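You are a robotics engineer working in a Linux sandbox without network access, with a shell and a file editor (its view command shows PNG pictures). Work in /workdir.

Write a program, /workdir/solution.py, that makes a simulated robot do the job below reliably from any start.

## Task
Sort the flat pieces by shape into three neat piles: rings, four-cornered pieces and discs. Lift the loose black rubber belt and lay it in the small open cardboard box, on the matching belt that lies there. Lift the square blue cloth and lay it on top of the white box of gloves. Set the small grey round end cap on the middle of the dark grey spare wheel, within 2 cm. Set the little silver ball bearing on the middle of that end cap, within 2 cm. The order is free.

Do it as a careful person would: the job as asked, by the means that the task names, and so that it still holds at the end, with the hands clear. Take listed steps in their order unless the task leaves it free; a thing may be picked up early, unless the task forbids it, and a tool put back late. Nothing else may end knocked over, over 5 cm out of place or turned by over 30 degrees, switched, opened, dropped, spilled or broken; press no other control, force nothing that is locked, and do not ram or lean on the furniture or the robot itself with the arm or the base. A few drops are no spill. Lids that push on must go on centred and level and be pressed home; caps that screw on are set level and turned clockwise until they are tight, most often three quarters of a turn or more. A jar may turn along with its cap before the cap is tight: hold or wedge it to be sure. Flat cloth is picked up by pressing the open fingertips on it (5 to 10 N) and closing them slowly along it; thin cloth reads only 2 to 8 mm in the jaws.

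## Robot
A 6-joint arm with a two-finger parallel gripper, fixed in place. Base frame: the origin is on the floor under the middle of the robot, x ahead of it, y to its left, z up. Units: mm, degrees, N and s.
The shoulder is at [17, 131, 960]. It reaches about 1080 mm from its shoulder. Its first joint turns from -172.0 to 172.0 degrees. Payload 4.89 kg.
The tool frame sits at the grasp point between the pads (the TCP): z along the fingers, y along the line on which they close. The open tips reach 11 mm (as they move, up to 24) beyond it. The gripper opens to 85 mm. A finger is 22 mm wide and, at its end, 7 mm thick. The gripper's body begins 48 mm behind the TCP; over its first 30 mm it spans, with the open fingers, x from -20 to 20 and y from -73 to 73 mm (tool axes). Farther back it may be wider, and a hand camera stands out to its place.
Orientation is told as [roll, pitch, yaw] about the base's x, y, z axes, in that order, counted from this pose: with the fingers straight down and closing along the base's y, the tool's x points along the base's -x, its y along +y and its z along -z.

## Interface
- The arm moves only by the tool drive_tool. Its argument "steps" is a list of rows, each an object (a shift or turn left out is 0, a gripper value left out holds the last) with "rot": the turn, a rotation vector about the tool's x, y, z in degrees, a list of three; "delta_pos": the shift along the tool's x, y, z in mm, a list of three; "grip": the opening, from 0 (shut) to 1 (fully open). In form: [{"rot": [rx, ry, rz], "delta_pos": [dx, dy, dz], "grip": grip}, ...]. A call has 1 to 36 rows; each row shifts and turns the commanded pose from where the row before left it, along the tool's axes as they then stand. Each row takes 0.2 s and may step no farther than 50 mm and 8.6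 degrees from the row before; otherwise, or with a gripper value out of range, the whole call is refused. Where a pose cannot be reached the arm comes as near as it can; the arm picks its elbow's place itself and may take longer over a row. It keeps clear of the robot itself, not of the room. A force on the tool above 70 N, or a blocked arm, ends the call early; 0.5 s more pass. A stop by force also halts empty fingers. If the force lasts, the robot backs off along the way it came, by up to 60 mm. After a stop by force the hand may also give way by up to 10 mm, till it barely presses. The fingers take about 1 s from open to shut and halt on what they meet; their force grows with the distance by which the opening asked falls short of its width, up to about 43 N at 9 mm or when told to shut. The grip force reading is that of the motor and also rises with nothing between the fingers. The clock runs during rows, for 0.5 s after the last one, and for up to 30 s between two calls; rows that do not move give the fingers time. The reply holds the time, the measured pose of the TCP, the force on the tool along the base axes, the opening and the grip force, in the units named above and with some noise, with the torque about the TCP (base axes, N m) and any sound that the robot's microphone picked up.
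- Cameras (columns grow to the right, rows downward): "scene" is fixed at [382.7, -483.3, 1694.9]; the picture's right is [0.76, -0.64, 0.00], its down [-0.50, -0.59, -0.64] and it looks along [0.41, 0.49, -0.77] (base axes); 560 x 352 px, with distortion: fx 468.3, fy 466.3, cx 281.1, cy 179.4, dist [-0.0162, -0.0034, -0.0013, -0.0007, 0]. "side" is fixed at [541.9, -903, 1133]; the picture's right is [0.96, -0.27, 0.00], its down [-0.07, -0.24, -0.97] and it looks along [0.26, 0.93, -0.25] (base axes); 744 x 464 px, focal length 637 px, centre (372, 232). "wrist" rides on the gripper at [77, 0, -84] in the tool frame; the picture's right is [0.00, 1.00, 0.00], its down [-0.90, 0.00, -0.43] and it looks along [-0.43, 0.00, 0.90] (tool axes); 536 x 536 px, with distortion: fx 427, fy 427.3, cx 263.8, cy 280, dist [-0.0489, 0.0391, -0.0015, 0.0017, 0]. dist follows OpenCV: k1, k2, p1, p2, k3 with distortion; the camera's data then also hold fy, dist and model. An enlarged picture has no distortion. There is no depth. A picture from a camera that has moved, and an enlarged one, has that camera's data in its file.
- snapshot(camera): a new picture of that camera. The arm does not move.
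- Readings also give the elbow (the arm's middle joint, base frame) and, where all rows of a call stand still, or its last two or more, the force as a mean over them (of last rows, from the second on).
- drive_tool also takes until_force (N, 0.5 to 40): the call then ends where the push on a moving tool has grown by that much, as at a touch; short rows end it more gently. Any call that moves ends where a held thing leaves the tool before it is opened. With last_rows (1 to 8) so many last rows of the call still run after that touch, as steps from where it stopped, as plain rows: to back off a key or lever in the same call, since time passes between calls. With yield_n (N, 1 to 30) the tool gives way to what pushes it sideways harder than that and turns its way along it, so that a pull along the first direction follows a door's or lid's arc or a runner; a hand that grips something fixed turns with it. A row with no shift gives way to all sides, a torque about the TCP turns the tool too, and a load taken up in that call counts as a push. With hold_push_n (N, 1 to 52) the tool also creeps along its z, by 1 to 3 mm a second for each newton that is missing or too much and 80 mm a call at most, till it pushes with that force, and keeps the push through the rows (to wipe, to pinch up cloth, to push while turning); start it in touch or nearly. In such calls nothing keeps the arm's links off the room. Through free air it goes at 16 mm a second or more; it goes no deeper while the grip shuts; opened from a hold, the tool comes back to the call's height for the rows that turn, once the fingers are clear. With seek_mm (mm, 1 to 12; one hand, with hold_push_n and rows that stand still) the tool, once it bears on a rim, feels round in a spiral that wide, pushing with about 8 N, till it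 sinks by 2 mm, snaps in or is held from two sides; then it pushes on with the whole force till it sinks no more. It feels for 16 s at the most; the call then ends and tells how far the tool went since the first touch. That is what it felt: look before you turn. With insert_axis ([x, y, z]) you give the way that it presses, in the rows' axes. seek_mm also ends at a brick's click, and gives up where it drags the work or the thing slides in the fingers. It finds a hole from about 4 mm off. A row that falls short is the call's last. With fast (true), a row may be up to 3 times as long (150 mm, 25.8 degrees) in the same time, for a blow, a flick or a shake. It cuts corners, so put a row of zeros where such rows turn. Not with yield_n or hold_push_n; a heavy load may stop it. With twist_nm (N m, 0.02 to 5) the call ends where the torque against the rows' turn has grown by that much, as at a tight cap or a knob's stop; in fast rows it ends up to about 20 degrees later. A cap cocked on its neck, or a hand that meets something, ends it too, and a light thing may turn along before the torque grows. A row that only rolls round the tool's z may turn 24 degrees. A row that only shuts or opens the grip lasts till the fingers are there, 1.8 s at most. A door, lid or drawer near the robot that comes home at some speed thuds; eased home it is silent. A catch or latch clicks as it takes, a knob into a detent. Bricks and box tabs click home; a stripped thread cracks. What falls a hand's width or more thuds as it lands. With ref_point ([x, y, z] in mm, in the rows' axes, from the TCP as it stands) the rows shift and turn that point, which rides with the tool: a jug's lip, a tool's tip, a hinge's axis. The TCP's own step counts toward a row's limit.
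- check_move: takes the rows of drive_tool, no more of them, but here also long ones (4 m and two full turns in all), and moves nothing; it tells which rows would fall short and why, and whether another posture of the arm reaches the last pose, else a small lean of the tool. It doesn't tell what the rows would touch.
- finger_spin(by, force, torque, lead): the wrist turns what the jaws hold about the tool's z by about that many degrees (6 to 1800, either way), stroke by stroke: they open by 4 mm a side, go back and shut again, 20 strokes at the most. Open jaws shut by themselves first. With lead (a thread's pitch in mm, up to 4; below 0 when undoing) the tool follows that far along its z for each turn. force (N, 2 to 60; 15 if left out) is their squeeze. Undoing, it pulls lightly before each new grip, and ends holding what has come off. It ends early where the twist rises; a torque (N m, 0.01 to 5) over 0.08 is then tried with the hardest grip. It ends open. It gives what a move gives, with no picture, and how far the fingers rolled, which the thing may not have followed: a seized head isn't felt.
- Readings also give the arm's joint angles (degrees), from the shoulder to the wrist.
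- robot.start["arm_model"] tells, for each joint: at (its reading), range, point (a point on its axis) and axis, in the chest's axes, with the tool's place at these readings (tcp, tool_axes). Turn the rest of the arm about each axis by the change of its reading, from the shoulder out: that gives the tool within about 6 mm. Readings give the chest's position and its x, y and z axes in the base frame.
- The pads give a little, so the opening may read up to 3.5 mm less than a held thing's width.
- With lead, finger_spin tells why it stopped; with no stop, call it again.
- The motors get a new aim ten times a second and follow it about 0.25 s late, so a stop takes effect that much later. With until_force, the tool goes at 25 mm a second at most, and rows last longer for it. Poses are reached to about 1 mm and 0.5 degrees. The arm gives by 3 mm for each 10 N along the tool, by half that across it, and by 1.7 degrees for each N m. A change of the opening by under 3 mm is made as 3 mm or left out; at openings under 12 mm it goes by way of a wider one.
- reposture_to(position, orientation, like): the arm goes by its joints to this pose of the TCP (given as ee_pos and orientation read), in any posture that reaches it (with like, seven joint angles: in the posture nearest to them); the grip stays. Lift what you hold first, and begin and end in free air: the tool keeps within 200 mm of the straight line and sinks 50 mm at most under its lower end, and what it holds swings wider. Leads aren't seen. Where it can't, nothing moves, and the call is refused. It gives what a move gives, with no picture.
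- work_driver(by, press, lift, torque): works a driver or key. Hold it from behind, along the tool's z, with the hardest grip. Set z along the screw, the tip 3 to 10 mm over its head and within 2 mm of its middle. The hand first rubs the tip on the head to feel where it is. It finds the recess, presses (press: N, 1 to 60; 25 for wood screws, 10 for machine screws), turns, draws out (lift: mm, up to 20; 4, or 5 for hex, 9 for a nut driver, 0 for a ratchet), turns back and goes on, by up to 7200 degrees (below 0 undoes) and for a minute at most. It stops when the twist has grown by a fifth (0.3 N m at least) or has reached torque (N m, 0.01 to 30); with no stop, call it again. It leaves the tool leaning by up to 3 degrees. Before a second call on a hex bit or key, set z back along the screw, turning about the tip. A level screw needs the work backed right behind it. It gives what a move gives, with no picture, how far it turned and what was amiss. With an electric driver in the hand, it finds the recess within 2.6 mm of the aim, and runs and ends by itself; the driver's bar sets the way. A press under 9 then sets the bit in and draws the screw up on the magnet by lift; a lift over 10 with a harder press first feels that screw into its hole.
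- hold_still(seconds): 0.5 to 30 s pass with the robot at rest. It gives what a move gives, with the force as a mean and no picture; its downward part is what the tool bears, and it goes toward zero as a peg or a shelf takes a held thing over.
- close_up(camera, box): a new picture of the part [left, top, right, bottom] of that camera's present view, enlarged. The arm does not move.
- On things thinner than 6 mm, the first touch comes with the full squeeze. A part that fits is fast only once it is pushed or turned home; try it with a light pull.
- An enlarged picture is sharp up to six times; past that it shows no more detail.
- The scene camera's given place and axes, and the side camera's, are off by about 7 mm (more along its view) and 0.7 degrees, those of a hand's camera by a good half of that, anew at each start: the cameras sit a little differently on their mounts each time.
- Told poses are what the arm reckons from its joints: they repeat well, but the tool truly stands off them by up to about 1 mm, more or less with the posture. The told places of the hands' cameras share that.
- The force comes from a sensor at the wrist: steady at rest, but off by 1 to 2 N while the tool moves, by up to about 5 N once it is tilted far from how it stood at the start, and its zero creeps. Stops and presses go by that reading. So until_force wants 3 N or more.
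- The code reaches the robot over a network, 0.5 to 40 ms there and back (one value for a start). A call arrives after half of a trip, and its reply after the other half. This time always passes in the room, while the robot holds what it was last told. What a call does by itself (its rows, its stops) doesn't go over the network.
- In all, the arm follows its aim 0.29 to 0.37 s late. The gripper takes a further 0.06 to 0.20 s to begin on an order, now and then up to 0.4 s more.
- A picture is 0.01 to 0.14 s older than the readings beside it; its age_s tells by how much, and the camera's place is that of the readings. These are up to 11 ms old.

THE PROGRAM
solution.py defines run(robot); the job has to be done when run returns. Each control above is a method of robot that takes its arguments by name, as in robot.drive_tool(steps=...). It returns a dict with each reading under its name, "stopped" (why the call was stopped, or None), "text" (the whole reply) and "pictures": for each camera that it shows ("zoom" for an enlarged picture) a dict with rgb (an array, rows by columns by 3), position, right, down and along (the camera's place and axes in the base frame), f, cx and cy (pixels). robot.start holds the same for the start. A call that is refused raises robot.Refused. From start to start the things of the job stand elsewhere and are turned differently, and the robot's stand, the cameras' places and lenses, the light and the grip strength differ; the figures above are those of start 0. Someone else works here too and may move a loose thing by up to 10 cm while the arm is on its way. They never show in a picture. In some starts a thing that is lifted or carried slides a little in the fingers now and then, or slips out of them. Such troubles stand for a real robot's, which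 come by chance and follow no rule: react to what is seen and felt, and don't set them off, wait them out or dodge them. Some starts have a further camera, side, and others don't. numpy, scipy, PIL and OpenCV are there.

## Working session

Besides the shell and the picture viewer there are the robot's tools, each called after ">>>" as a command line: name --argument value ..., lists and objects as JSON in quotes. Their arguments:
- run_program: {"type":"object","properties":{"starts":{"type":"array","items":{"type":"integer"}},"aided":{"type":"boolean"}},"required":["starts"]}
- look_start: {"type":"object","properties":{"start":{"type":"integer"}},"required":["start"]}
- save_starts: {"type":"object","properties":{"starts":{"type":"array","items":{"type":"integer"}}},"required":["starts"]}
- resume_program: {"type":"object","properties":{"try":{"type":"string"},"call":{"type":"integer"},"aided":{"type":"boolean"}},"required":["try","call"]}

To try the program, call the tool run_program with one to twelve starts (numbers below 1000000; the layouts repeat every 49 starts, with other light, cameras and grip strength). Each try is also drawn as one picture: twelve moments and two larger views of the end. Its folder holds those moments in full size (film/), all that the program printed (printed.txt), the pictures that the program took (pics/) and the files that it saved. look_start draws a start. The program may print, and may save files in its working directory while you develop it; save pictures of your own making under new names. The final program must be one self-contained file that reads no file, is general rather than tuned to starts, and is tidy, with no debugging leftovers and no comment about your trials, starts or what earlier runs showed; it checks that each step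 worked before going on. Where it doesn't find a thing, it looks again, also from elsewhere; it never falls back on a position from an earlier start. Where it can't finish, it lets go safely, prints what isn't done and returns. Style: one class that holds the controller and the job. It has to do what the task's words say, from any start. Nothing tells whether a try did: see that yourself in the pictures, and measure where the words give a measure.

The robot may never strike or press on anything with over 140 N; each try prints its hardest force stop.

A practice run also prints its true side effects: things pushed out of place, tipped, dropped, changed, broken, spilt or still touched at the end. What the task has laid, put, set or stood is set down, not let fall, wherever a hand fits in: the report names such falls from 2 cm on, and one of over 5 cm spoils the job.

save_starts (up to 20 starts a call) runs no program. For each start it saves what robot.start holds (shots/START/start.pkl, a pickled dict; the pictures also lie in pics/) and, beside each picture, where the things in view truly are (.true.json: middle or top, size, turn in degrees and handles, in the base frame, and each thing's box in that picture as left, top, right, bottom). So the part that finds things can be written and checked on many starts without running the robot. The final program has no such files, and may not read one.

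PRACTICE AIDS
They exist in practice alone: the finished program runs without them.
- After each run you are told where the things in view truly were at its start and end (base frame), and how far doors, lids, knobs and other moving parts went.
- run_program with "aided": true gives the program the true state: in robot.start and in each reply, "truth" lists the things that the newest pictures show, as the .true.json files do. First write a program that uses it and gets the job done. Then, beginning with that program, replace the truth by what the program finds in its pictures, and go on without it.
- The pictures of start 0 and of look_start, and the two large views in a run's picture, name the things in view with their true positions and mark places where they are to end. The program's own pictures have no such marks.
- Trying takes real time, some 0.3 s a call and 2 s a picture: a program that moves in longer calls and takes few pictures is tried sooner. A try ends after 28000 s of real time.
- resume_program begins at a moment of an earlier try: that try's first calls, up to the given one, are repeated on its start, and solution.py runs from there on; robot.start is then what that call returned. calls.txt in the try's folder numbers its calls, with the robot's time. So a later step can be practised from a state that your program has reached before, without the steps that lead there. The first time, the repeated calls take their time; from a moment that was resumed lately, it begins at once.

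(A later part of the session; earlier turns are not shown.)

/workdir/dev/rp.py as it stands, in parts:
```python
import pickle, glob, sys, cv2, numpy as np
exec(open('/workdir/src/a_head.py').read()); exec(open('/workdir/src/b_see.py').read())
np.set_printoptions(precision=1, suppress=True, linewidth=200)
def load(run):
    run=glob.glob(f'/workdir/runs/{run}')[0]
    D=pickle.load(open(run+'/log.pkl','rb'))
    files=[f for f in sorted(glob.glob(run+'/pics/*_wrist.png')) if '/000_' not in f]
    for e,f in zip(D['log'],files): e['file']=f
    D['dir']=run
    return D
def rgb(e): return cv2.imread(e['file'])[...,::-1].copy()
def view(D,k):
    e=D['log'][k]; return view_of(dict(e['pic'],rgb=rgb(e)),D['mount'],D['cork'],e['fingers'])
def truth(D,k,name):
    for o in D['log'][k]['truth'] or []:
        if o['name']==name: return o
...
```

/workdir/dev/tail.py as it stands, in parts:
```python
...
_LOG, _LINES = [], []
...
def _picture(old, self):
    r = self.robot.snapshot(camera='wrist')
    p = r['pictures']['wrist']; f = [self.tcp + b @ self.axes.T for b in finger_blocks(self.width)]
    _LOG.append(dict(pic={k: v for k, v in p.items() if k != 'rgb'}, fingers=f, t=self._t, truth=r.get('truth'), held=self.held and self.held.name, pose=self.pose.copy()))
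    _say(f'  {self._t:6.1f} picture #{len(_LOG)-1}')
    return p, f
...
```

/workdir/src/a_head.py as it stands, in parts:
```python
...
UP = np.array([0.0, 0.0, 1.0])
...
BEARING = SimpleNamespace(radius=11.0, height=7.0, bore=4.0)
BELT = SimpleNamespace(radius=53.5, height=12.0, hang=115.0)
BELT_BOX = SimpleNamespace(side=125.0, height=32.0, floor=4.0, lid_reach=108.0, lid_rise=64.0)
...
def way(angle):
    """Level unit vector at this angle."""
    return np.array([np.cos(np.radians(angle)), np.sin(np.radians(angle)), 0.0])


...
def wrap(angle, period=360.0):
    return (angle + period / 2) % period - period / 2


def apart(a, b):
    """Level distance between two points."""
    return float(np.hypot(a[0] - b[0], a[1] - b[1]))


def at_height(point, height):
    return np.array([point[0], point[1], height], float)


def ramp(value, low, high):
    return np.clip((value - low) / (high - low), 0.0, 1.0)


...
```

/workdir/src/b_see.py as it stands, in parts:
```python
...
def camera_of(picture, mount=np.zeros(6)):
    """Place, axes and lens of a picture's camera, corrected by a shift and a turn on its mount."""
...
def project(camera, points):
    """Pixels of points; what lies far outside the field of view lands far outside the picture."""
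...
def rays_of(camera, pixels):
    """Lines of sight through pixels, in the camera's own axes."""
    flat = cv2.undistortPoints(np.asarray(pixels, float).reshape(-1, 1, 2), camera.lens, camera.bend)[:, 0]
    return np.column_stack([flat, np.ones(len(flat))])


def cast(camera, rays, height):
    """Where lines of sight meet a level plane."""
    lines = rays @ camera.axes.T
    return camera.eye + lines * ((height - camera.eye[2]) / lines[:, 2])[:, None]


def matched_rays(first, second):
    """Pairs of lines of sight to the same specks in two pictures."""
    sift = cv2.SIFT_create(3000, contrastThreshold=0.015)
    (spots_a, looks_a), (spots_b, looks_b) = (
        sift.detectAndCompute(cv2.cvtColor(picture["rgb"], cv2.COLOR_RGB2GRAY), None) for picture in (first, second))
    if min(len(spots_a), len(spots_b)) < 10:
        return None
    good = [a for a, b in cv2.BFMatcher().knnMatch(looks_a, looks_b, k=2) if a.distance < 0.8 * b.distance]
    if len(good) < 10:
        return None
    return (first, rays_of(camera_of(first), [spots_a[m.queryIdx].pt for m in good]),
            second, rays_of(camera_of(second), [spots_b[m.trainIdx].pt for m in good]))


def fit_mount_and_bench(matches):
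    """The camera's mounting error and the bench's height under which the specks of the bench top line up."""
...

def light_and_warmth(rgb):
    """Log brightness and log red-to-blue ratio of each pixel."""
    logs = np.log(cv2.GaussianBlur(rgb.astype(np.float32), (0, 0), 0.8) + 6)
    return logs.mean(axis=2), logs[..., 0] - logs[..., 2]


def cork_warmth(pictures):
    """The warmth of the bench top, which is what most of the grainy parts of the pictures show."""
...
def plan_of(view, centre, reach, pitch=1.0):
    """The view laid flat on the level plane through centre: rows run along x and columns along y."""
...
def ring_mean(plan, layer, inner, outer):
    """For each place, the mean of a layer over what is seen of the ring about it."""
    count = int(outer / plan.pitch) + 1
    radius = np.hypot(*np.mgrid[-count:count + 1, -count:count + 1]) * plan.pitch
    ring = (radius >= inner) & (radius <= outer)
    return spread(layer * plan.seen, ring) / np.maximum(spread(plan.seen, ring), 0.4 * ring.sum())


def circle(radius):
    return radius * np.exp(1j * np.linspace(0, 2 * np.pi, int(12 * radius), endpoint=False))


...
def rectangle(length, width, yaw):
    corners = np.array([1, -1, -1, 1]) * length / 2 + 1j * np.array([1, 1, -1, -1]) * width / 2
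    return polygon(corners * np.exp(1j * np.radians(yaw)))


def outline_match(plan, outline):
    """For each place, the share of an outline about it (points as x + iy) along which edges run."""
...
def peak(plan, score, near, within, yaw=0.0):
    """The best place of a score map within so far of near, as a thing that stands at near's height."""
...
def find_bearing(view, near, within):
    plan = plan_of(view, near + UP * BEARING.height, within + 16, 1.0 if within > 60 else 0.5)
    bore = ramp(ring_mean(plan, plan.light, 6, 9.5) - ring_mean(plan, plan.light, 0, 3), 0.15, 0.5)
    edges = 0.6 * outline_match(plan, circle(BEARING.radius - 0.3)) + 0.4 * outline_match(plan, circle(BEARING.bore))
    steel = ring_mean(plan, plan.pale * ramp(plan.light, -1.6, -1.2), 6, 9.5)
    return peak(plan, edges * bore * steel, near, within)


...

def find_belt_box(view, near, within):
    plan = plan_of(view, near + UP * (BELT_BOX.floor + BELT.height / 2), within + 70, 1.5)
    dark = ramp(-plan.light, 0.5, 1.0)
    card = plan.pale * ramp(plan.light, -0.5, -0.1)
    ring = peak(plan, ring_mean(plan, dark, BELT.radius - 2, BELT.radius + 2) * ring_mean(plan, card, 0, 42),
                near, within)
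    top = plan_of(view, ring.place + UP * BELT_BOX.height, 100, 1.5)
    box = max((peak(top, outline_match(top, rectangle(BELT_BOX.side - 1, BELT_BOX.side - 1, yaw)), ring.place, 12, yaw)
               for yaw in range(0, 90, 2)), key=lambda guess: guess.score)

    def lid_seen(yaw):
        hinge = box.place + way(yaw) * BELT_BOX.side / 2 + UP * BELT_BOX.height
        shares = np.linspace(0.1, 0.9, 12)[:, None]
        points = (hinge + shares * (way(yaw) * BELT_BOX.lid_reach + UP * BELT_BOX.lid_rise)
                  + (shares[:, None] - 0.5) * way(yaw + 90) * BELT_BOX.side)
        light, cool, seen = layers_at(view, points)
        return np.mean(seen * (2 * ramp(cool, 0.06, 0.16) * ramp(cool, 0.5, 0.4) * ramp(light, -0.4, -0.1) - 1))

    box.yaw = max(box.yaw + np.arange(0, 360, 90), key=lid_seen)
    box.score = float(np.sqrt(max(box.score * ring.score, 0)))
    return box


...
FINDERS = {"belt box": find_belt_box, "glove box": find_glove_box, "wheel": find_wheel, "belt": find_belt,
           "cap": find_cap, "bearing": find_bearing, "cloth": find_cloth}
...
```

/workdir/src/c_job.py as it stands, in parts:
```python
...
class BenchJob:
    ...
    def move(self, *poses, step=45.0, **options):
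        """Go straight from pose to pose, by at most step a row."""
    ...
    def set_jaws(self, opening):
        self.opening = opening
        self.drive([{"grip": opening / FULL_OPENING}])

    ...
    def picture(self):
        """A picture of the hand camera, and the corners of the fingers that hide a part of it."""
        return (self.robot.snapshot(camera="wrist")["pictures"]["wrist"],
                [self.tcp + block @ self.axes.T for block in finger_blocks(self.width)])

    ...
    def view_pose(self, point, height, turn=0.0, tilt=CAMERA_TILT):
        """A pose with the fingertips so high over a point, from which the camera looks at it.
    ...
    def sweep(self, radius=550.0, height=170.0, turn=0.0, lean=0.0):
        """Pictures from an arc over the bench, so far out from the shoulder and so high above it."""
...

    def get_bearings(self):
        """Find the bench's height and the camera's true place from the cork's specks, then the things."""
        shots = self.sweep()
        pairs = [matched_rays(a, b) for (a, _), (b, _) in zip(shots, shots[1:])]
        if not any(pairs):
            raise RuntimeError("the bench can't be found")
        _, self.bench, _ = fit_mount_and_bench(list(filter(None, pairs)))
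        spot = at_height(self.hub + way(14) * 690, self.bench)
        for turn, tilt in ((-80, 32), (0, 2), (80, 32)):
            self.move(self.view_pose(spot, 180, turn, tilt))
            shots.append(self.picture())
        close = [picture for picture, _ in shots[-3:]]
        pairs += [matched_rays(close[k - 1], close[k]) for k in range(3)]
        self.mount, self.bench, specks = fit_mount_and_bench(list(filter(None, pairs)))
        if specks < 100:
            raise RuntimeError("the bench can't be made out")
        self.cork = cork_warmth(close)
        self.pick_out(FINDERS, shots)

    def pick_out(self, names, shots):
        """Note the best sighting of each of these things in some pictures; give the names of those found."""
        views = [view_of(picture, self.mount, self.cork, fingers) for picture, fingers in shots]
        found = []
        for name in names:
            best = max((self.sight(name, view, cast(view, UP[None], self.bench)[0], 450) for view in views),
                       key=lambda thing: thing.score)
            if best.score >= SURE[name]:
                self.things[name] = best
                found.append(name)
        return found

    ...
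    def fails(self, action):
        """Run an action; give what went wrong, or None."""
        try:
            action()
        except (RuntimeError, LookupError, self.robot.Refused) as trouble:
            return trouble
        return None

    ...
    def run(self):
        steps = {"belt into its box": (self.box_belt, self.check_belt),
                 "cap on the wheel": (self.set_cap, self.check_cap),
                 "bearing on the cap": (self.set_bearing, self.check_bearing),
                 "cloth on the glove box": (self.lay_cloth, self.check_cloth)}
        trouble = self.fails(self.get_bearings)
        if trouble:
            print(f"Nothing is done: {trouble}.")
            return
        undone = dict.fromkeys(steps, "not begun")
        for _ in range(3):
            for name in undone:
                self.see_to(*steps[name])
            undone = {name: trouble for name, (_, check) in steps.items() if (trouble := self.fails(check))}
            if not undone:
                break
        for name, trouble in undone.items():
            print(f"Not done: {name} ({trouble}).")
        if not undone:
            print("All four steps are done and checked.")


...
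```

View /workdir/v/m1.png

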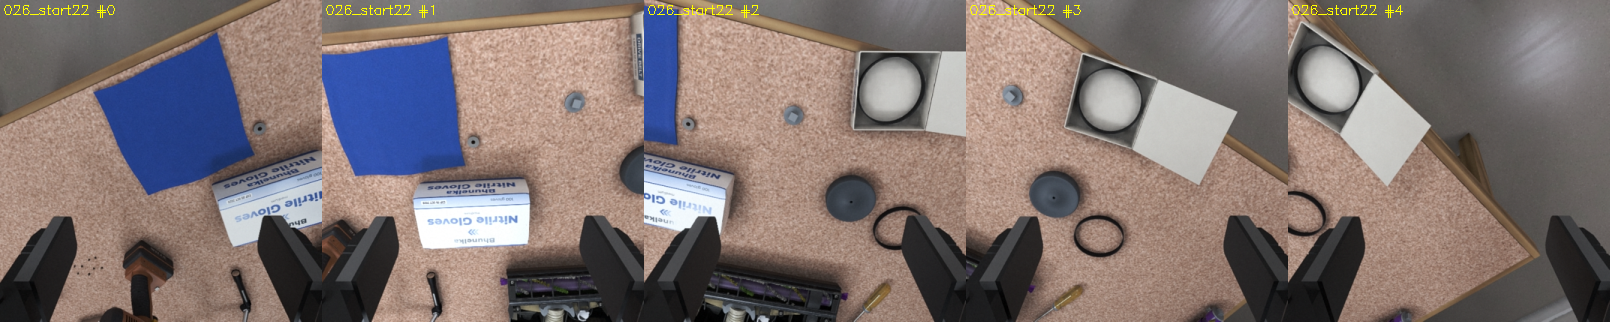

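```bash
cd /workdir; cat > dev/t_cal3.py <<'EOF'
exec(open('/workdir/dev/rp.py').read().split("if __name__")[0])
import os,json
np.set_printoptions(precision=2)
cache='/workdir/v/pairs.pkl'; C=pickle.load(open(cache,'rb')) if os.path.exists(cache) else {}
for d in sorted(glob.glob('/workdir/runs/02[036]_*')):
    n=d.split('/')[-1]
    if n not in C:
        D=load(n); P=[dict(e['pic'],rgb=rgb(e)) for e in D['log'][:8]]
        pairs=[matched_rays(a,b) for a,b in zip(P[:5],P[1:5])]+[matched_rays(P[5+(k-1)%3],P[5+k]) for k in range(3)]
        strip=lambda p:{k:v for k,v in p.items() if k!='rgb'}
        C[n]=([p and (strip(p[0]),p[1],strip(p[2]),p[3]) for p in pairs],D['mount'],D['bench'],[e['pic'].get('age_s') for e in D['log'][:8]],[np.array(e['pic']['position']) for e in D['log'][:8]],[e['pose'] for e in D['log'][:8]])
pickle.dump(C,open(cache,'wb'))
for n,(pairs,mount,bench,ages,eyes,poses) in C.items():
    g=np.append(mount,bench); out=[]
    for p in pairs:
        if not p: out.append('-'); continue
        a,ra,b,rb=p; e=(cast(camera_of(a,g),ra,bench)-cast(camera_of(b,g),rb,bench))[:,:2]; k=np.linalg.norm(e,axis=1)<4
        out.append('%d:%.1f'%(k.sum(),np.linalg.norm(np.median(e[k],0)) if k.any() else 99))
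    first=fit_mount_and_bench([p for p in pairs[:4] if p])
    print(n,mount,'%.1f'%bench,' '.join(out),'first %.0f'%first[1], 'age',ages[0],ages[3])
EOF
python dev/t_cal3.py
```

```text
020_start0 [ 0.02 -1.13 -2.29  0.36 -0.28 -0.31] 779.5 607:0.4 829:0.3 1163:0.3 685:0.2 613:0.1 997:0.1 1188:0.1 first 800 age 0.016 0.028
020_start10 [-2.97  1.01 -0.3  -0.02  0.13  0.05] 780.1 740:0.3 1114:0.3 1034:0.3 763:0.3 530:0.1 1122:0.2 1145:0.2 first 810 age 0.048 0.043
020_start11 [-0.5  -2.58 -5.36  0.04 -0.08 -0.41] 779.7 692:0.4 1156:0.4 1160:0.1 786:0.6 576:0.2 1256:0.2 1283:0.1 first 759 age 0.039 0.037
020_start13 [-0.99 -0.71  3.46 -0.35 -0.15  0.02] 779.7 681:0.7 1073:0.2 971:0.1 541:0.5 586:0.4 1118:0.3 1217:0.3 first 818 age 0.05 0.043
020_start14 [ 0.47 -0.06  0.41 -0.28  0.14 -0.32] 781.3 735:0.6 1053:2.0 1081:0.6 596:2.4 445:0.0 990:0.1 922:0.1 first 705 age 0.095 0.117
020_start3 [-1.25  2.03 -8.73  0.31  0.18  0.31] 779.8 399:0.4 662:1.2 934:1.6 649:0.3 243:0.1 476:0.4 768:0.2 first 682 age 0.09 0.076
020_start5 [-3.29 -0.74 -0.7   0.08  0.19  0.1 ] 779.5 757:0.4 1151:0.3 986:0.4 480:0.1 652:0.0 1225:0.0 1318:0.0 first 771 age 0.027 0.044
020_start6 [-2.5   2.23 -0.28 -0.1  -0.13  0.08] 780.5 478:0.4 873:0.3 1098:0.1 706:0.0 567:0.1 1184:0.1 1179:0.1 first 783 age 0.037 0.036
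020_start7 [ 2.57  2.97  4.52 -0.62 -0.44 -0.52] 779.4 851:0.2 1118:0.6 903:0.9 644:0.2 597:0.2 1241:0.2 1132:0.2 first 788 age 0.019 0.024
020_start8 [-1.02  0.84  9.1  -0.03 -0.43 -0.11] 779.3 667:0.1 1122:0.3 1001:0.3 718:0.1 571:0.0 1058:0.1 1098:0.0 first 734 age 0.041 0.038
023_start1000 [ 6.92 -0.32 -2.96 -0.13  0.37  0.5 ] 780.4 887:2.1 1116:0.3 921:0.8 648:0.8 407:0.3 1032:0.4 1014:0.3 first 797 age 0.1 0.083
023_start15 [-1.    1.83  0.62 -0.03  0.08 -0.23] 780.1 514:0.3 1108:0.2 953:0.3 737:0.5 540:0.2 1172:0.2 1074:0.3 first 754 age 0.025 0.035
023_start16 [ 2.59 -3.39  7.59  0.31  0.35 -0.46] 780.0 778:0.5 1350:0.5 1107:0.2 764:0.3 638:0.0 1375:0.0 1379:0.0 first 771 age 0.033 0.029
023_start17 [-1.35  2.62 -2.14  0.02 -0.31  0.25] 779.1 487:0.1 737:0.2 1000:0.7 675:0.8 470:0.4 860:0.6 855:0.5 first 824 age 0.049 0.044
023_start19 [-1.01  0.94 -2.03  0.65  0.46  0.17] 779.9 494:1.4 840:0.9 1246:0.4 754:0.5 623:0.1 1028:0.3 1127:0.2 first 825 age 0.051 0.028
023_start2001 [ 0.74  2.64 -3.27  0.09 -0.21  0.12] 780.0 656:0.9 1170:0.6 1162:0.9 800:0.5 644:0.2 1289:0.5 1283:0.5 first 748 age 0.098 0.096
023_start30003 [-1.34  0.58 -6.5  -0.04 -0.03  0.17] 780.1 745:0.1 1016:0.1 1144:0.3 562:0.2 582:0.2 1272:0.2 1134:0.2 first 791 age 0.028 0.024
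023_start400007 [-0.39  1.06 -1.88 -0.02 -0.28 -0.05] 778.9 711:0.6 907:0.7 1173:0.4 958:0.9 497:0.0 1178:0.1 1217:0.0 first 856 age 0.043 0.048
026_start21 [-2.64  0.01  4.92 -0.14  0.01  0.02] 779.1 822:0.2 1135:0.2 1081:0.4 772:0.2 464:0.1 1181:0.1 1156:0.1 first 760 age 0.029 0.018
026_start22 [-47.02 -63.68 141.31   0.37  -2.97   5.23] 622.8 669:1.2 1048:0.3 953:0.3 596:0.6 0:99.0 87:0.1 0:99.0 first 605 age 0.078 0.07
026_start23 [ 2.49 -2.56 -0.51 -0.03  0.06 -0.18] 779.9 763:0.4 1076:0.2 1013:0.3 759:0.9 461:0.0 1196:0.0 1071:0.0 first 764 age 0.027 0.048
026_start24 [ 0.01 -2.46  4.61  0.04  0.29 -0.63] 779.8 937:0.6 1110:0.3 1162:0.4 780:0.2 743:0.0 1312:0.0 1404:0.0 first 782 age 0.042 0.025
026_start25 [ 0.05  1.08  0.55  0.36 -0.12  0.25] 779.8 733:0.2 1239:0.2 837:0.3 426:0.2 659:0.1 1224:0.0 1283:0.0 first 808 age 0.022 0.023
026_start26 [ 4.29 -1.05  1.84  0.28 -0.   -0.1 ] 779.5 741:0.5 1194:0.6 954:0.4 537:0.1 635:0.1 1226:0.0 1222:0.1 first 809 age 0.056 0.048
026_start27 [ 1.17  1.53 -1.09 -0.03  0.11 -0.26] 779.7 732:0.1 1159:0.3 1138:0.7 503:0.5 588:0.2 1295:0.2 1259:0.3 first 755 age 0.016 0.036
026_start31 [-1.28  0.36 -4.54 -0.27 -0.22  0.07] 779.6 688:0.2 1120:0.5 905:0.6 706:0.4 495:0.1 1200:0.0 1254:0.0 first 751 age 0.032 0.023
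026_start32 [-3.87 -1.95  0.61  0.07  0.21 -0.05] 780.7 674:0.5 1084:0.2 1003:0.4 602:0.7 652:0.4 1171:0.6 1202:0.5 first 834 age 0.024 0.04
026_start400007 [-0.56  1.07 -1.18 -0.02 -0.26 -0.04] 779.1 708:0.7 888:0.2 1170:0.3 885:0.5 462:0.0 1148:0.1 1091:0.0 first 789 age 0.02 0.048
026_start58 [ 1.4   0.52  0.34 -0.34 -0.04  0.26] 779.7 381:0.8 540:0.3 746:0.1 543:0.2 368:0.0 689:0.1 921:0.0 first 771 age 0.024 0.039
026_start83 [ 1.18 -2.07 -1.67  0.16  0.27 -0.48] 780.0 841:0.3 1280:0.2 1045:0.3 612:0.4 718:0.1 1364:0.2 1380:0.1 first 807 age 0.025 0.021
```

```bash
cd /workdir; cat > dev/ed.py <<'EOF'
def sub(path, old, new, n=1):
    s=open(path).read(); assert s.count(old)==n, (path, old[:60], s.count(old)); open(path,'w').write(s.replace(old,new))
def between(path, a, b, new):
    s=open(path).read(); i=s.index(a); j=s.index(b,i); open(path,'w').write(s[:i]+new+s[j:])
A='/workdir/src/a_head.py'; B='/workdir/src/b_see.py'; C='/workdir/src/c_job.py'
EOF
python - <<'EOF'
exec(open('/workdir/dev/ed.py').read())
between(B,'def matched_rays','def light_and_warmth','''def matched_specks(pictures):
    """For each picture and the next: both pictures, and their lines of sight to the specks that both show."""
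    sift = cv2.SIFT_create(3000, contrastThreshold=0.015)
    found = [(picture, *sift.detectAndCompute(cv2.cvtColor(picture["rgb"], cv2.COLOR_RGB2GRAY), None)) for picture in pictures]
    matches = []
    for (first, spots_a, looks_a), (second, spots_b, looks_b) in zip(found, found[1:]):
        pairs = cv2.BFMatcher().knnMatch(looks_a, looks_b, k=2) if min(len(spots_a), len(spots_b)) >= 10 else []
        good = [best for best, next_best in pairs if best.distance < 0.8 * next_best.distance]
        if len(good) >= 10:
            matches.append((first, rays_of(camera_of(first), [spots_a[match.queryIdx].pt for match in good]),
                            second, rays_of(camera_of(second), [spots_b[match.trainIdx].pt for match in good])))
    return matches


def speck_gaps(matches, height, mount=np.zeros(6)):
    """By how much the two sightings of each speck differ, if it lies at this height."""
    gaps = [cast(camera_of(first, mount), rays_a, height) - cast(camera_of(second, mount), rays_b, height)
            for first, rays_a, second, rays_b in matches]
    return np.vstack([np.zeros((0, 3)), *gaps])[:, :2]


def lined_up(matches, limit, height, mount=np.zeros(6)):
    return np.linalg.norm(speck_gaps(matches, height, mount), axis=1) < limit


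def fit_bench_and_mount(matches, height):
    """The bench's height and the camera's mounting error under which the specks of the bench top line up best."""
    def misfit(guess, keep):
        return np.concatenate([speck_gaps(matches, guess[0], guess[1:])[keep].ravel(), guess[1:4] / 4, guess[4:] / 0.4])

    fit = np.append(height, np.zeros(6))
    for limit in (25, 5, 1.5):
        fit = least_squares(misfit, fit, loss="soft_l1", f_scale=0.5, args=[lined_up(matches, limit, fit[0], fit[1:])]).x
    return fit[0], fit[1:]


''')
between(C,'    def get_bearings','    def pick_out','''    def get_bearings(self):
        """Find the bench's height and the camera's true place from the cork's specks, then the things."""
        shots = self.sweep()
        high = matched_specks([picture for picture, _ in shots])
        rough = max(np.arange(300.0, 1000.0, 4.0), key=lambda height: lined_up(high, 4, height).sum())
        if lined_up(high, 4, rough).sum() < 150:
            raise RuntimeError("the bench can't be found")
        for turn, tilt in ((-80, 32), (0, 2), (80, 32)):
            self.move(self.view_pose(at_height(self.hub + way(14) * 690, rough), 180, turn, tilt))
            shots.append(self.picture())
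        close = [picture for picture, _ in shots[-3:]]
        low = matched_specks(close + close[:1])
        self.bench, self.mount = fit_bench_and_mount(high + low, rough)
        if abs(self.bench - rough) > 30 or lined_up(low, 1.5, self.bench, self.mount).sum() < 100:
            raise RuntimeError("the bench's height can't be made out")
        self.cork = cork_warmth(close)
        self.pick_out(FINDERS, shots)

''')
sub(C,'''        """A picture of the hand camera, and the corners of the fingers that hide a part of it."""
''','''        """A picture of the hand camera, once the hand is at rest, and the corners of the fingers that show in it."""
        self.set_jaws(self.opening)
''')
sub(C,'''        trouble = self.fails(self.get_bearings)
''','''        trouble = self.fails(self.get_bearings) and self.fails(self.get_bearings)
''')
sub('/workdir/dev/tail.py',"    r = self.robot.snapshot(camera='wrist')\n","    self.set_jaws(self.opening); _LINES.pop()\n    r = self.robot.snapshot(camera='wrist')\n")
EOF
cat > dev/t_cal4.py <<'EOF'
exec(open('/workdir/dev/rp.py').read().split("if __name__")[0])
np.set_printoptions(precision=2)
C=pickle.load(open('/workdir/v/pairs.pkl','rb'))
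for n,(pairs,mount,bench,ages,eyes,poses) in C.items():
    high=[p for p in pairs[:4] if p]; low=[p for p in pairs[4:] if p]
    rough = max(np.arange(300.0, 1000.0, 4.0), key=lambda height: lined_up(high, 4, height).sum())
    b,m=fit_bench_and_mount(high+low,rough)
    print(n,rough,lined_up(high,4,rough).sum(),'%.1f'%b,m,lined_up(low,1.5,b,m).sum(),'old %.1f'%bench)
EOF
python dev/t_cal4.py
```

```text
020_start0 776.0 3169 779.5 [ 0.02 -1.13 -2.29  0.36 -0.28 -0.31] 2797 old 779.5
020_start10 780.0 3651 780.1 [-2.97  1.01 -0.3  -0.02  0.13  0.05] 2795 old 780.1
020_start11 772.0 3727 779.7 [-0.5  -2.58 -5.36  0.04 -0.08 -0.41] 3112 old 779.7
020_start13 784.0 3267 779.7 [-0.99 -0.71  3.46 -0.35 -0.15  0.02] 2908 old 779.7
020_start14 788.0 3470 781.3 [ 0.48 -0.06  0.39 -0.28  0.14 -0.32] 2354 old 781.3
020_start3 768.0 2522 779.8 [-1.25  2.02 -8.73  0.3   0.18  0.31] 1484 old 779.8
020_start5 784.0 3375 779.5 [-3.29 -0.74 -0.7   0.08  0.19  0.1 ] 3190 old 779.5
020_start6 780.0 3154 780.5 [-2.5   2.23 -0.28 -0.1  -0.13  0.08] 2929 old 780.5
020_start7 792.0 2978 779.4 [ 2.57  2.97  4.52 -0.62 -0.44 -0.52] 2968 old 779.4
020_start8 792.0 3379 779.3 [-1.02  0.84  9.1  -0.03 -0.43 -0.11] 2723 old 779.3
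023_start1000 776.0 145 780.4 [ 6.92 -0.31 -2.96 -0.13  0.37  0.5 ] 2443 old 780.4
023_start15 788.0 3314 780.1 [-1.    1.83  0.62 -0.03  0.08 -0.23] 2778 old 780.1
023_start16 792.0 4000 780.0 [ 2.59 -3.39  7.59  0.31  0.35 -0.46] 3389 old 780.0
023_start17 784.0 2900 779.1 [-1.35  2.62 -2.14  0.02 -0.31  0.25] 2177 old 779.1
023_start19 776.0 3135 779.9 [-1.01  0.94 -2.03  0.65  0.46  0.17] 2772 old 779.9
023_start2001 780.0 3789 780.0 [ 0.74  2.64 -3.27  0.09 -0.21  0.12] 3202 old 780.0
023_start30003 772.0 3467 780.1 [-1.34  0.58 -6.5  -0.04 -0.03  0.17] 2985 old 780.1
023_start400007 780.0 3711 778.9 [-0.39  1.06 -1.88 -0.02 -0.28 -0.05] 2887 old 778.9
026_start21 784.0 3809 779.1 [-2.64  0.01  4.92 -0.14  0.01  0.02] 2797 old 779.1
026_start22 780.0 3191 627.4 [-45.71 -61.77 137.29   0.37  -2.9    5.08] 76 old 622.8
026_start23 780.0 3612 779.9 [ 2.49 -2.56 -0.51 -0.03  0.06 -0.18] 2725 old 779.9
026_start24 788.0 3977 779.8 [ 0.01 -2.46  4.61  0.04  0.29 -0.63] 3456 old 779.8
026_start25 784.0 3237 779.8 [ 0.05  1.08  0.55  0.36 -0.12  0.25] 3161 old 779.8
026_start26 784.0 3428 779.5 [ 4.29 -1.05  1.84  0.28 -0.   -0.1 ] 3079 old 779.5
026_start27 784.0 3533 779.7 [ 1.17  1.53 -1.09 -0.03  0.11 -0.26] 3135 old 779.7
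026_start31 776.0 3417 779.6 [-1.28  0.36 -4.54 -0.27 -0.22  0.07] 2944 old 779.6
026_start32 780.0 3363 780.7 [-3.87 -1.95  0.61  0.07  0.21 -0.05] 2961 old 780.7
026_start400007 780.0 3648 779.1 [-0.56  1.07 -1.18 -0.02 -0.26 -0.04] 2698 old 779.1
026_start58 780.0 2208 779.7 [ 1.4   0.52  0.34 -0.34 -0.04  0.26] 1972 old 779.7
026_start83 780.0 3780 780.0 [ 1.18 -2.07 -1.67  0.16  0.27 -0.48] 3458 old 780.0
```

```bash
cd /workdir; grep -n -A14 "^search bearing" runs/026_start58/trace.txt | head -20 | cut -c1-200; grep -B8 -A8 "^search belt box" runs/026_start24/trace.txt | cut -c1-200
```

```text
68:search bearing
69-    95.8 drive 11  -> [552.7, 137.0, 904.3, 55.8, 26.4, -0.2] w 85.1 F [1.6, -0.1, 1.0]  
70-    95.8 picture #15
71-         sight bearing [645.8, 185.1, 779.7] yaw 0 score 0.52
72-    98.4 drive 9  -> [513.7, 228.2, 905.0, -8.8, 25.6, -0.1] w 85.1 F [1.2, -1.2, 2.3]  
73-    98.4 picture #16
74-         sight bearing [622.2, 299.7, 779.7] yaw 0 score 0.08
75-   102.4 drive 16  -> [661.7, 135.0, 904.6, 101.5, 23.3, 16.3] w 85.1 F [0.5, 0.4, -0.4]  
76-   102.4 picture #17
77-         sight bearing [646.3, 184.6, 779.7] yaw 0 score 0.35
78-   107.5 drive 22  -> [568.1, -205.6, 1130.6, -22.4, 0.2, 0.0] w 85.1 F [0.7, -0.2, -0.1]  
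79-   107.5 picture #18
80-   109.3 drive 5  -> [607.8, -37.9, 1129.8, -4.0, 0.0, 0.1] w 85.1 F [0.4, -0.8, 0.4]  
81-   109.3 picture #19
82-   111.1 drive 5  -> [593.4, 132.7, 1129.9, 14.1, -0.1, 0.0] w 85.1 F [0.7, -0.5, 0.7]  
--
162:search bearing
163-   205.2 drive 12  -> [553.3, 135.1, 903.2, 55.9, 25.9, -0.2] w 85.1 F [1.4, -0.3, 1.5]  
164-   205.2 picture #45
165-         sight bearing [645.6, 184.5, 779.7] yaw 0 score 0.43
    52.1 drive 6 {'until_force': 3.5} -> [835.0, 437.7, 788.1, 44.7, 0.2, 0.2] w 25.9 F [0.1, 0.1, -0.2]  
    54.6 drive 12 {'until_force': 3.5} -> [835.0, 437.4, 779.6, 45.2, 0.0, -0.2] w 25.9 F [-0.4, 0.1, 0.4] stopped in row 9: the force on the tool changed by as much as was asked; the commanded pose n
    55.4 drive 1  -> [835.6, 438.1, 780.1, 44.7, 0.1, 0.3] w 25.9 F [-0.5, 0.0, -0.2]  
    56.6 drive 1  -> [835.6, 438.1, 781.1, 44.7, 0.1, 0.3] w 1.7 F [-0.2, -0.1, 0.0]  
    57.6 drive 2  -> [835.5, 438.2, 795.6, 44.7, 0.1, 0.3] w 1.7 F [-0.5, 0.0, -0.6]  
    61.0 drive 14  -> [720.7, 378.0, 943.7, 11.5, 0.1, -0.3] w 1.7 F [0.2, 0.1, -0.5]  
    61.0 picture #10
         sight belt box [829.3, 362.7, 779.8] yaw 286 score 0.32
search belt box
    62.9 drive 5  -> [671.0, 318.7, 1019.4, 26.8, -0.1, 0.1] w 1.7 F [0.1, 0.2, -0.5]  
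    62.9 picture #11
         sight belt box [726.9, 347.7, 779.8] yaw 326 score 0.58
    65.0 drive 5  -> [720.1, 379.0, 943.5, 11.8, -0.1, -0.1] w 1.7 F [-0.2, 0.1, -0.3]  
    65.0 picture #12
         sight belt box [825.4, 331.1, 779.8] yaw 270 score 0.29
    66.9 drive 5  -> [720.6, 378.9, 875.4, 10.8, 0.2, 0.0] w 1.7 F [0.0, 0.0, -0.3]  
    70.1 drive 13 {'until_force': 8} -> [718.6, 388.7, 813.8, 10.8, 0.2, 0.0] w 1.7 F [-0.2, 0.1, -0.2]  
```

```bash
cd /workdir; python dev/rp.py 026_start24:10,11 026_start23:10 026_start25:10 026_start26:10 026_start21:10 026_start27:10  026_start58:15,17,45
```

```text
(no output)
```

View /workdir/v/m1.png

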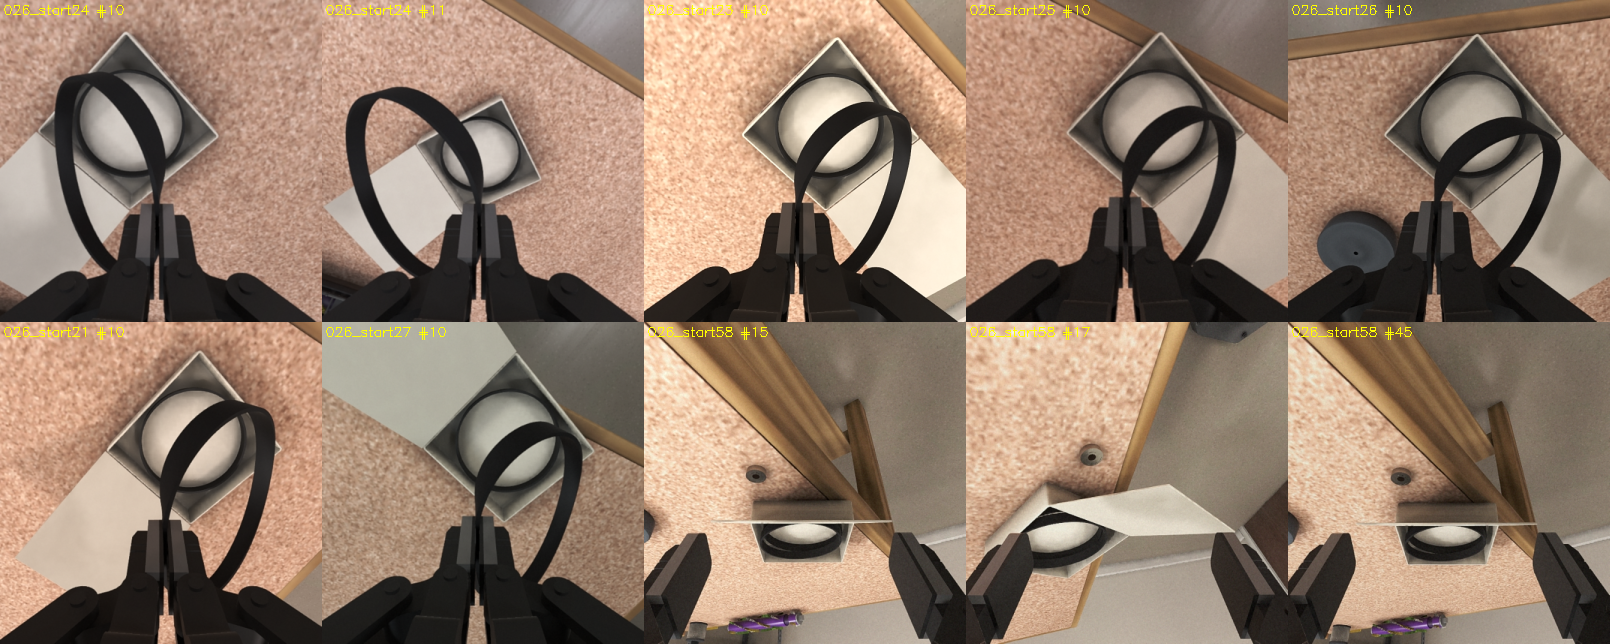

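```bash
cd /workdir; cat > dev/t_b3.py <<'EOF'
exec(open('/workdir/dev/rp.py').read().split("if __name__")[0])
np.set_printoptions(precision=2)
D=load('026_start58'); ims=[]
for k in (15,17,45,47):
    v=view(D,k); near=np.array([646,186,779.7])
    b=find_bearing(v,near,12)
    plan = plan_of(v, b.place + UP * BEARING.height, 28, 1.0); c=28
    bore = ring_mean(plan, plan.light, 6, 9.5) - ring_mean(plan, plan.light, 0, 3)
    print(k,b.place,'%.2f'%b.score,'bore %.2f'%bore[c,c],'outer %.2f'%outline_match(plan, circle(10.7))[c,c],'inner %.2f'%outline_match(plan, circle(4))[c,c],'cool %.2f'%ring_mean(plan,plan.cool,6,9.5)[c,c],'pale %.2f'%ring_mean(plan,plan.pale,6,9.5)[c,c],'light %.2f'%ring_mean(plan,plan.light,6,9.5)[c,c], 'big',find_bearing(v,near+[30,30,0],220).score)
    pl=plan_of(v,b.place+UP*7,28,.2)
    ims.append(cv2.remap(cv2.imread(D['log'][k]['file']),project(v,pl.points).astype(np.float32),None,cv2.INTER_LINEAR))
cv2.imwrite('/workdir/v/m1.png',np.hstack(ims))
EOF
python dev/t_b3.py; cat dev/t_see.py
```

```text
15 [645.79 185.06 779.7 ] 0.51 bore 0.87 outer 0.92 inner 0.95 cool 0.12 pale 0.57 light -0.96 big 0.523136495119235
17 [646.24 184.61 779.7 ] 0.34 bore 1.16 outer 0.90 inner 0.95 cool 0.10 pale 0.39 light -0.64 big 0.34763572648250335
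45 [645.73 184.62 779.7 ] 0.42 bore 0.76 outer 0.92 inner 0.95 cool 0.10 pale 0.47 light -1.03 big 0.4331640365738256
47 [646.85 184.5  779.7 ] 0.33 bore 1.15 outer 0.90 inner 0.95 cool 0.10 pale 0.38 light -0.63 big 0.3308784169081986
import pickle, glob, time, sys
exec(open('src/a_head.py').read()); exec(open('src/b_see.py').read())
np.set_printoptions(precision=1, suppress=True, linewidth=200)
F={'spare wheel':find_wheel,'roll end cap':find_cap,'ball bearing':find_bearing,'new belt':find_belt,'belt box':find_belt_box,'box of nitrile gloves':find_glove_box,'microfibre cloth':find_cloth}
only=sys.argv[1:] 
def mkview(e,c,w):
    r=e['reading']; A=Rotation.from_euler('xyz',r['orientation'],degrees=True).as_matrix()@HANGING
    return view_of(e['pic'],c,w,[np.array(r['ee_pos'])+b@A.T for b in finger_blocks(r['grip_width'])])
if __name__=='__main__':
  res={}
  for f in sorted(glob.glob('runs/014*/log.pkl')):
    L=pickle.load(open(f,'rb'))['log']; c=np.load(f.replace('log.pkl','cal.npy')); T=L[-1]['truth']
    w=cork_warmth([e['pic'] for e in L if e['tag']=='calib'])
    V=[mkview(e,c,w) for e in L]
    for n,fn in F.items():
        if only and not any(o in n for o in only): continue
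        tru=np.array(T[n]['centre']); t=time.time()
        sv=[fn(v,at_height(cast(v,np.array([[0,0,1.]]),c[6])[0],c[6]),450) for v,e in zip(V,L) if e['tag']=='survey']
        good=[g.score for g in sv if apart(g.place,tru)<20]; bad=[g.score for g in sv if apart(g.place,tru)>=20]
        v=[v for v,e in zip(V,L) if e['tag']==n][0]
        g=fn(v,at_height(tru+[5,-7,0],c[6]),120)
        res.setdefault(n,[]).append(f"{f.split('/')[1][4:]:8} survey good {max(good,default=0):.2f} bad {max(bad,default=0):.2f} | close {g.score:.2f} err {(g.place-tru)[:2]} yaw {g.yaw:.0f} true {T[n].get('yaw')} t {time.time()-t:.1f}")
  for n,r in res.items(): print(n); print('\n'.join(r))
```

View /workdir/v/m1.png

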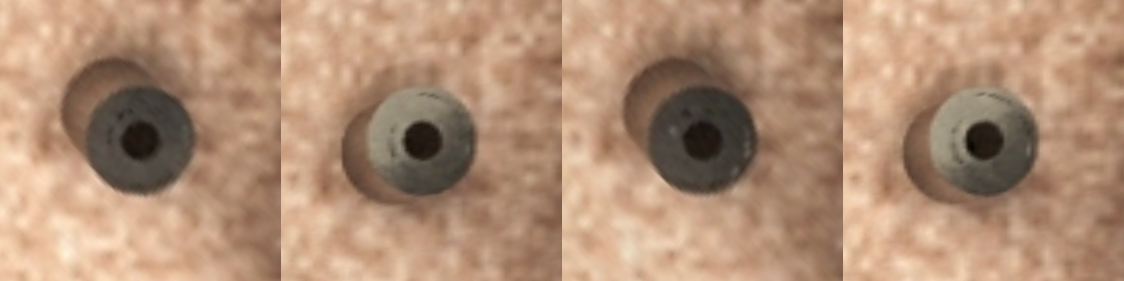

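```bash
cd /workdir; python - <<'EOF'
exec(open('/workdir/dev/ed.py').read())
sub(B,'''    steel = ring_mean(plan, plan.pale * ramp(plan.light, -1.6, -1.2), 6, 9.5)
''','''    steel = ring_mean(plan, ramp(plan.cool, -0.02, 0.08) * (1 - plan.blue) * ramp(plan.light, -1.7, -1.3), 6, 9.5)
''')
between(B,'def find_belt_box','    def lid_seen','''def find_belt_box(view, near, within):
    floor, rim = (plan_of(view, near + UP * height, within + 90, 3.0 if within > 250 else 1.5)
                  for height in (BELT_BOX.floor + BELT.height / 2, BELT_BOX.height))
    ring = ring_mean(floor, ramp(-floor.light, 0.5, 1.0), BELT.radius - 2, BELT.radius + 2)
    card = ring_mean(floor, floor.pale * ramp(floor.light, -0.5, -0.1), 0, 42)
    filled = ndimage.maximum_filter(ring * card, int(15 / floor.pitch))
    box = max((peak(rim, filled * outline_match(rim, rectangle(BELT_BOX.side - 1, BELT_BOX.side - 1, yaw)), near, within, yaw)
               for yaw in range(0, 90, 2)), key=lambda guess: guess.score)

''')
sub(B,"    box.score = float(np.sqrt(max(box.score * ring.score, 0)))\n","    box.score = max(box.score, 0.0) ** 0.5\n")
sub(C,'''        rough = max(np.arange(300.0, 1000.0, 4.0), key=lambda height: lined_up(high, 4, height).sum())
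        if lined_up(high, 4, rough).sum() < 150:
''','''        rough = max(np.arange(300.0, 1000.0, 4.0),
                    key=lambda height: sum(lined_up(high, limit, height).sum() for limit in (3, 6, 9)))
        if lined_up(high, 9, rough).sum() < 150:
''')
EOF
cat > dev/t_all.py <<'EOF'
"""finder over all logged aided pictures: python t_all.py NAME RUNGLOB"""
exec(open('/workdir/dev/rp.py').read().split("if __name__")[0])
import time
N={'wheel':'spare wheel','cap':'roll end cap','bearing':'ball bearing','belt':'new belt','belt box':'belt box','glove box':'box of nitrile gloves'}
name=sys.argv[1]; within=float(sys.argv[3]) if len(sys.argv)>3 else 450
for d in sorted(glob.glob('/workdir/runs/'+sys.argv[2])):
    if d.endswith('026_start22'): continue
    D=load(d.split('/')[-1]); good=[]; bad=[]; t0=time.time()
    for k,e in enumerate(D['log'][:int(sys.argv[4]) if len(sys.argv)>4 else 20]):
        v=view(D,k); t=truth(D,k,N[name])
        if within<450 and not t: continue
        near=cast(v,UP[None],D['bench'])[0] if within>=450 else at_height(np.array(t['centre'])+[7,-5,0],D['bench'])
        g=FINDERS[name](v,near,within)
        if t and apart(g.place,t['centre'])<20:
            if t['centre'][2]<800 or 'box' in name:
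                y='' if name!='belt box' else '/%.0f'%wrap(g.yaw-t['yaw']-90)
                good.append('%d:%.2f(%.0f%s)'%(k,g.score,apart(g.place,t['centre']),y)) if g.score>.3 else 0
        elif not(t and t['centre'][2]>800 and apart(g.place,t['centre'])<60 and 'box' not in name): bad.append((round(g.score,2),k))
    print(d.split('/')[-1],' '.join(good),'| bad',sorted(bad)[-2:],'%.0fs'%(time.time()-t0),flush=True)
EOF
(OMP_NUM_THREADS=1 python dev/t_all.py bearing '02[06]_*' > v/o1.txt &  OMP_NUM_THREADS=1 python dev/t_all.py 'belt box' '02[06]_*' 450 8 > v/o2.txt; wait); cat v/o1.txt v/o2.txt
```

```text
020_start0 2:0.88(1) 3:0.89(1) 4:0.91(1) 5:0.85(2) 14:0.38(1) 15:0.38(1) 16:0.94(1) | bad [(0.3, 1), (0.3, 11)] 5s
020_start10 2:0.90(1) 3:0.91(0) 4:0.90(1) 5:0.88(1) 16:0.92(1) | bad [(0.33, 1), (0.33, 6)] 6s
020_start11 1:0.88(1) 2:0.86(1) 3:0.87(1) 5:0.92(1) 6:0.95(1) 7:0.94(0) 16:0.94(1) | bad [(0.27, 12), (0.28, 4)] 6s
020_start13 2:0.89(1) 3:0.90(1) 5:0.95(1) 6:0.90(1) 7:0.89(1) 16:0.95(1) | bad [(0.34, 9), (0.36, 1)] 6s
020_start14 0:0.89(1) 1:0.88(2) 2:0.88(2) 5:0.81(1) 16:0.95(1) | bad [(0.31, 6), (0.38, 4)] 6s
020_start3 2:0.86(2) 3:0.85(1) 4:0.85(1) 16:0.95(1) | bad [(0.33, 15), (0.38, 5)] 6s
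020_start5 1:0.47(1) 2:0.88(0) 3:0.86(1) 5:0.90(0) 6:0.94(0) 7:0.94(1) 14:0.92(1) 15:0.92(1) 16:0.95(1) | bad [(0.33, 0), (0.37, 4)] 6s
020_start6 1:0.62(0) 2:0.88(0) 3:0.88(0) 5:0.89(0) 6:0.95(0) 7:0.94(1) 16:0.94(1) | bad [(0.23, 0), (0.36, 4)] 5s
020_start7 2:0.91(1) 3:0.90(1) 4:0.85(1) 14:0.94(0) 15:0.94(0) 16:0.95(0) | bad [(0.33, 7), (0.34, 6)] 5s
020_start8 0:0.89(1) 1:0.88(1) 2:0.90(1) 5:0.90(2) 6:0.93(1) 7:0.95(1) 16:0.94(1) | bad [(0.21, 11), (0.24, 3)] 6s
026_start21 2:0.90(1) 3:0.87(1) 4:0.91(1) 5:0.85(1) 6:0.47(1) 7:0.53(1) 13:0.64(0) 14:0.95(1) 15:0.95(1) | bad [(0.35, 11), (0.36, 19)] 5s
026_start23 1:0.90(1) 2:0.90(1) 3:0.87(1) 5:0.96(1) 6:0.93(1) 7:0.93(0) 17:0.96(1) | bad [(0.29, 14), (0.38, 4)] 5s
026_start24 1:0.69(1) 2:0.86(1) 3:0.86(1) 5:0.93(0) 6:0.93(0) 7:0.92(0) 14:0.32(1) 17:0.95(0) | bad [(0.29, 16), (0.31, 13)] 5s
026_start25 0:0.89(2) 1:0.88(2) 2:0.87(2) 5:0.83(1) 17:0.96(1) | bad [(0.21, 14), (0.31, 6)] 5s
026_start26 0:0.86(2) 1:0.88(2) 2:0.88(2) 5:0.93(2) 6:0.94(1) 7:0.95(1) 17:0.96(2) | bad [(0.34, 11), (0.35, 13)] 5s
026_start27 0:0.77(1) 1:0.92(1) 2:0.91(1) 5:0.91(1) 6:0.94(0) 7:0.94(0) 15:0.94(0) | bad [(0.33, 19), (0.37, 18)] 5s
026_start31 1:0.85(1) 2:0.85(1) 3:0.85(1) 5:0.86(0) 6:0.92(0) 7:0.92(1) 12:0.83(1) 15:0.95(0) | bad [(0.33, 0), (0.33, 18)] 6s
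026_start32 1:0.89(1) 2:0.86(1) 3:0.86(0) 5:0.94(1) 6:0.89(1) 7:0.93(1) 13:0.38(1) 14:0.94(0) 15:0.93(0) | bad [(0.34, 4), (0.36, 19)] 6s
026_start400007 1:0.91(1) 2:0.91(1) 5:0.90(1) 6:0.92(1) 7:0.93(1) 14:0.33(1) 15:0.94(1) | bad [(0.38, 3), (0.39, 19)] 5s
026_start58 6:0.40(2) 7:0.85(1) 15:0.86(1) 17:0.90(1) | bad [(0.37, 5), (0.4, 1)] 6s
026_start83 0:0.89(2) 1:0.90(2) 2:0.89(2) 5:0.87(2) 6:0.80(2) 15:0.96(2) | bad [(0.29, 18), (0.3, 14)] 6s
020_start0 0:0.44(4/0) 1:0.79(1/2) 2:0.69(2/2) 5:0.57(5/0) 6:0.53(4/2) 7:0.69(1/0) | bad [(0.14, 3), (0.21, 4)] 8s
020_start10 0:0.81(0/1) 1:0.73(1/1) 7:0.53(10/175) | bad [(0.29, 2), (0.3, 3)] 8s
020_start11 0:0.59(6/0) 1:0.74(4/0) 2:0.48(4/0) 7:0.38(3/-90) | bad [(0.23, 4), (0.24, 3)] 7s
020_start13 3:0.69(1/1) 4:0.58(2/1) 7:0.60(3/1) | bad [(0.2, 5), (0.22, 1)] 7s
020_start14 3:0.56(6/-1) 4:0.70(3/1) | bad [(0.2, 0), (0.2, 5)] 7s
020_start3 0:0.75(4/-1) 1:0.82(3/-1) 2:0.79(1/1) 7:0.30(8/85) | bad [(0.21, 5), (0.23, 3)] 8s
020_start5 2:0.35(16/1) 3:0.79(2/1) 4:0.74(1/1) 7:0.49(3/-91) | bad [(0.2, 5), (0.25, 0)] 8s
020_start6 0:0.78(5/0) 1:0.76(3/0) 7:0.57(1/0) | bad [(0.2, 3), (0.22, 4)] 8s
020_start7 0:0.76(3/-1) 1:0.62(6/1) 7:0.45(4/1) | bad [(0.3, 2), (0.32, 3)] 7s
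020_start8 2:0.63(3/2) 3:0.81(2/0) 4:0.76(6/0) 7:0.43(3/0) | bad [(0.23, 5), (0.26, 1)] 7s
026_start21 0:0.66(3/0) 1:0.61(3/0) | bad [(0.22, 4), (0.24, 5)] 7s
026_start23 0:0.70(3/-1) 1:0.60(10/1) | bad [(0.25, 4), (0.28, 3)] 7s
026_start24 0:0.50(6/1) 1:0.76(2/1) 2:0.72(3/1) 5:0.53(4/1) 6:0.42(7/-1) 7:0.67(1/1) | bad [(0.15, 3), (0.18, 4)] 7s
026_start25 2:0.73(5/0) 3:0.76(5/0) 4:0.62(5/-2) 5:0.40(2/0) 6:0.57(9/0) 7:0.66(1/0) | bad [(0.2, 0), (0.22, 1)] 8s
026_start26 2:0.61(3/-1) 3:0.78(3/-1) 4:0.79(2/-1) 7:0.62(3/1) | bad [(0.21, 1), (0.21, 5)] 8s
026_start27 3:0.69(1/-1) 4:0.76(3/-1) 7:0.31(5/93) | bad [(0.24, 5), (0.25, 0)] 8s
026_start31 3:0.67(1/-1) | bad [(0.16, 2), (0.17, 4)] 8s
026_start32 1:0.68(1/0) 7:0.50(2/-92) | bad [(0.26, 3), (0.26, 4)] 7s
026_start400007 4:0.74(2/0) | bad [(0.24, 5), (0.27, 2)] 7s
026_start58 0:0.55(5/0) 1:0.83(1/0) 2:0.78(1/0) 5:0.59(3/-2) 6:0.64(4/0) 7:0.66(0/0) | bad [(0.18, 4), (0.2, 3)] 7s
026_start83 3:0.68(2/-1) 4:0.52(3/-1) 7:0.61(2/179) | bad [(0.22, 0), (0.27, 1)] 7s
```

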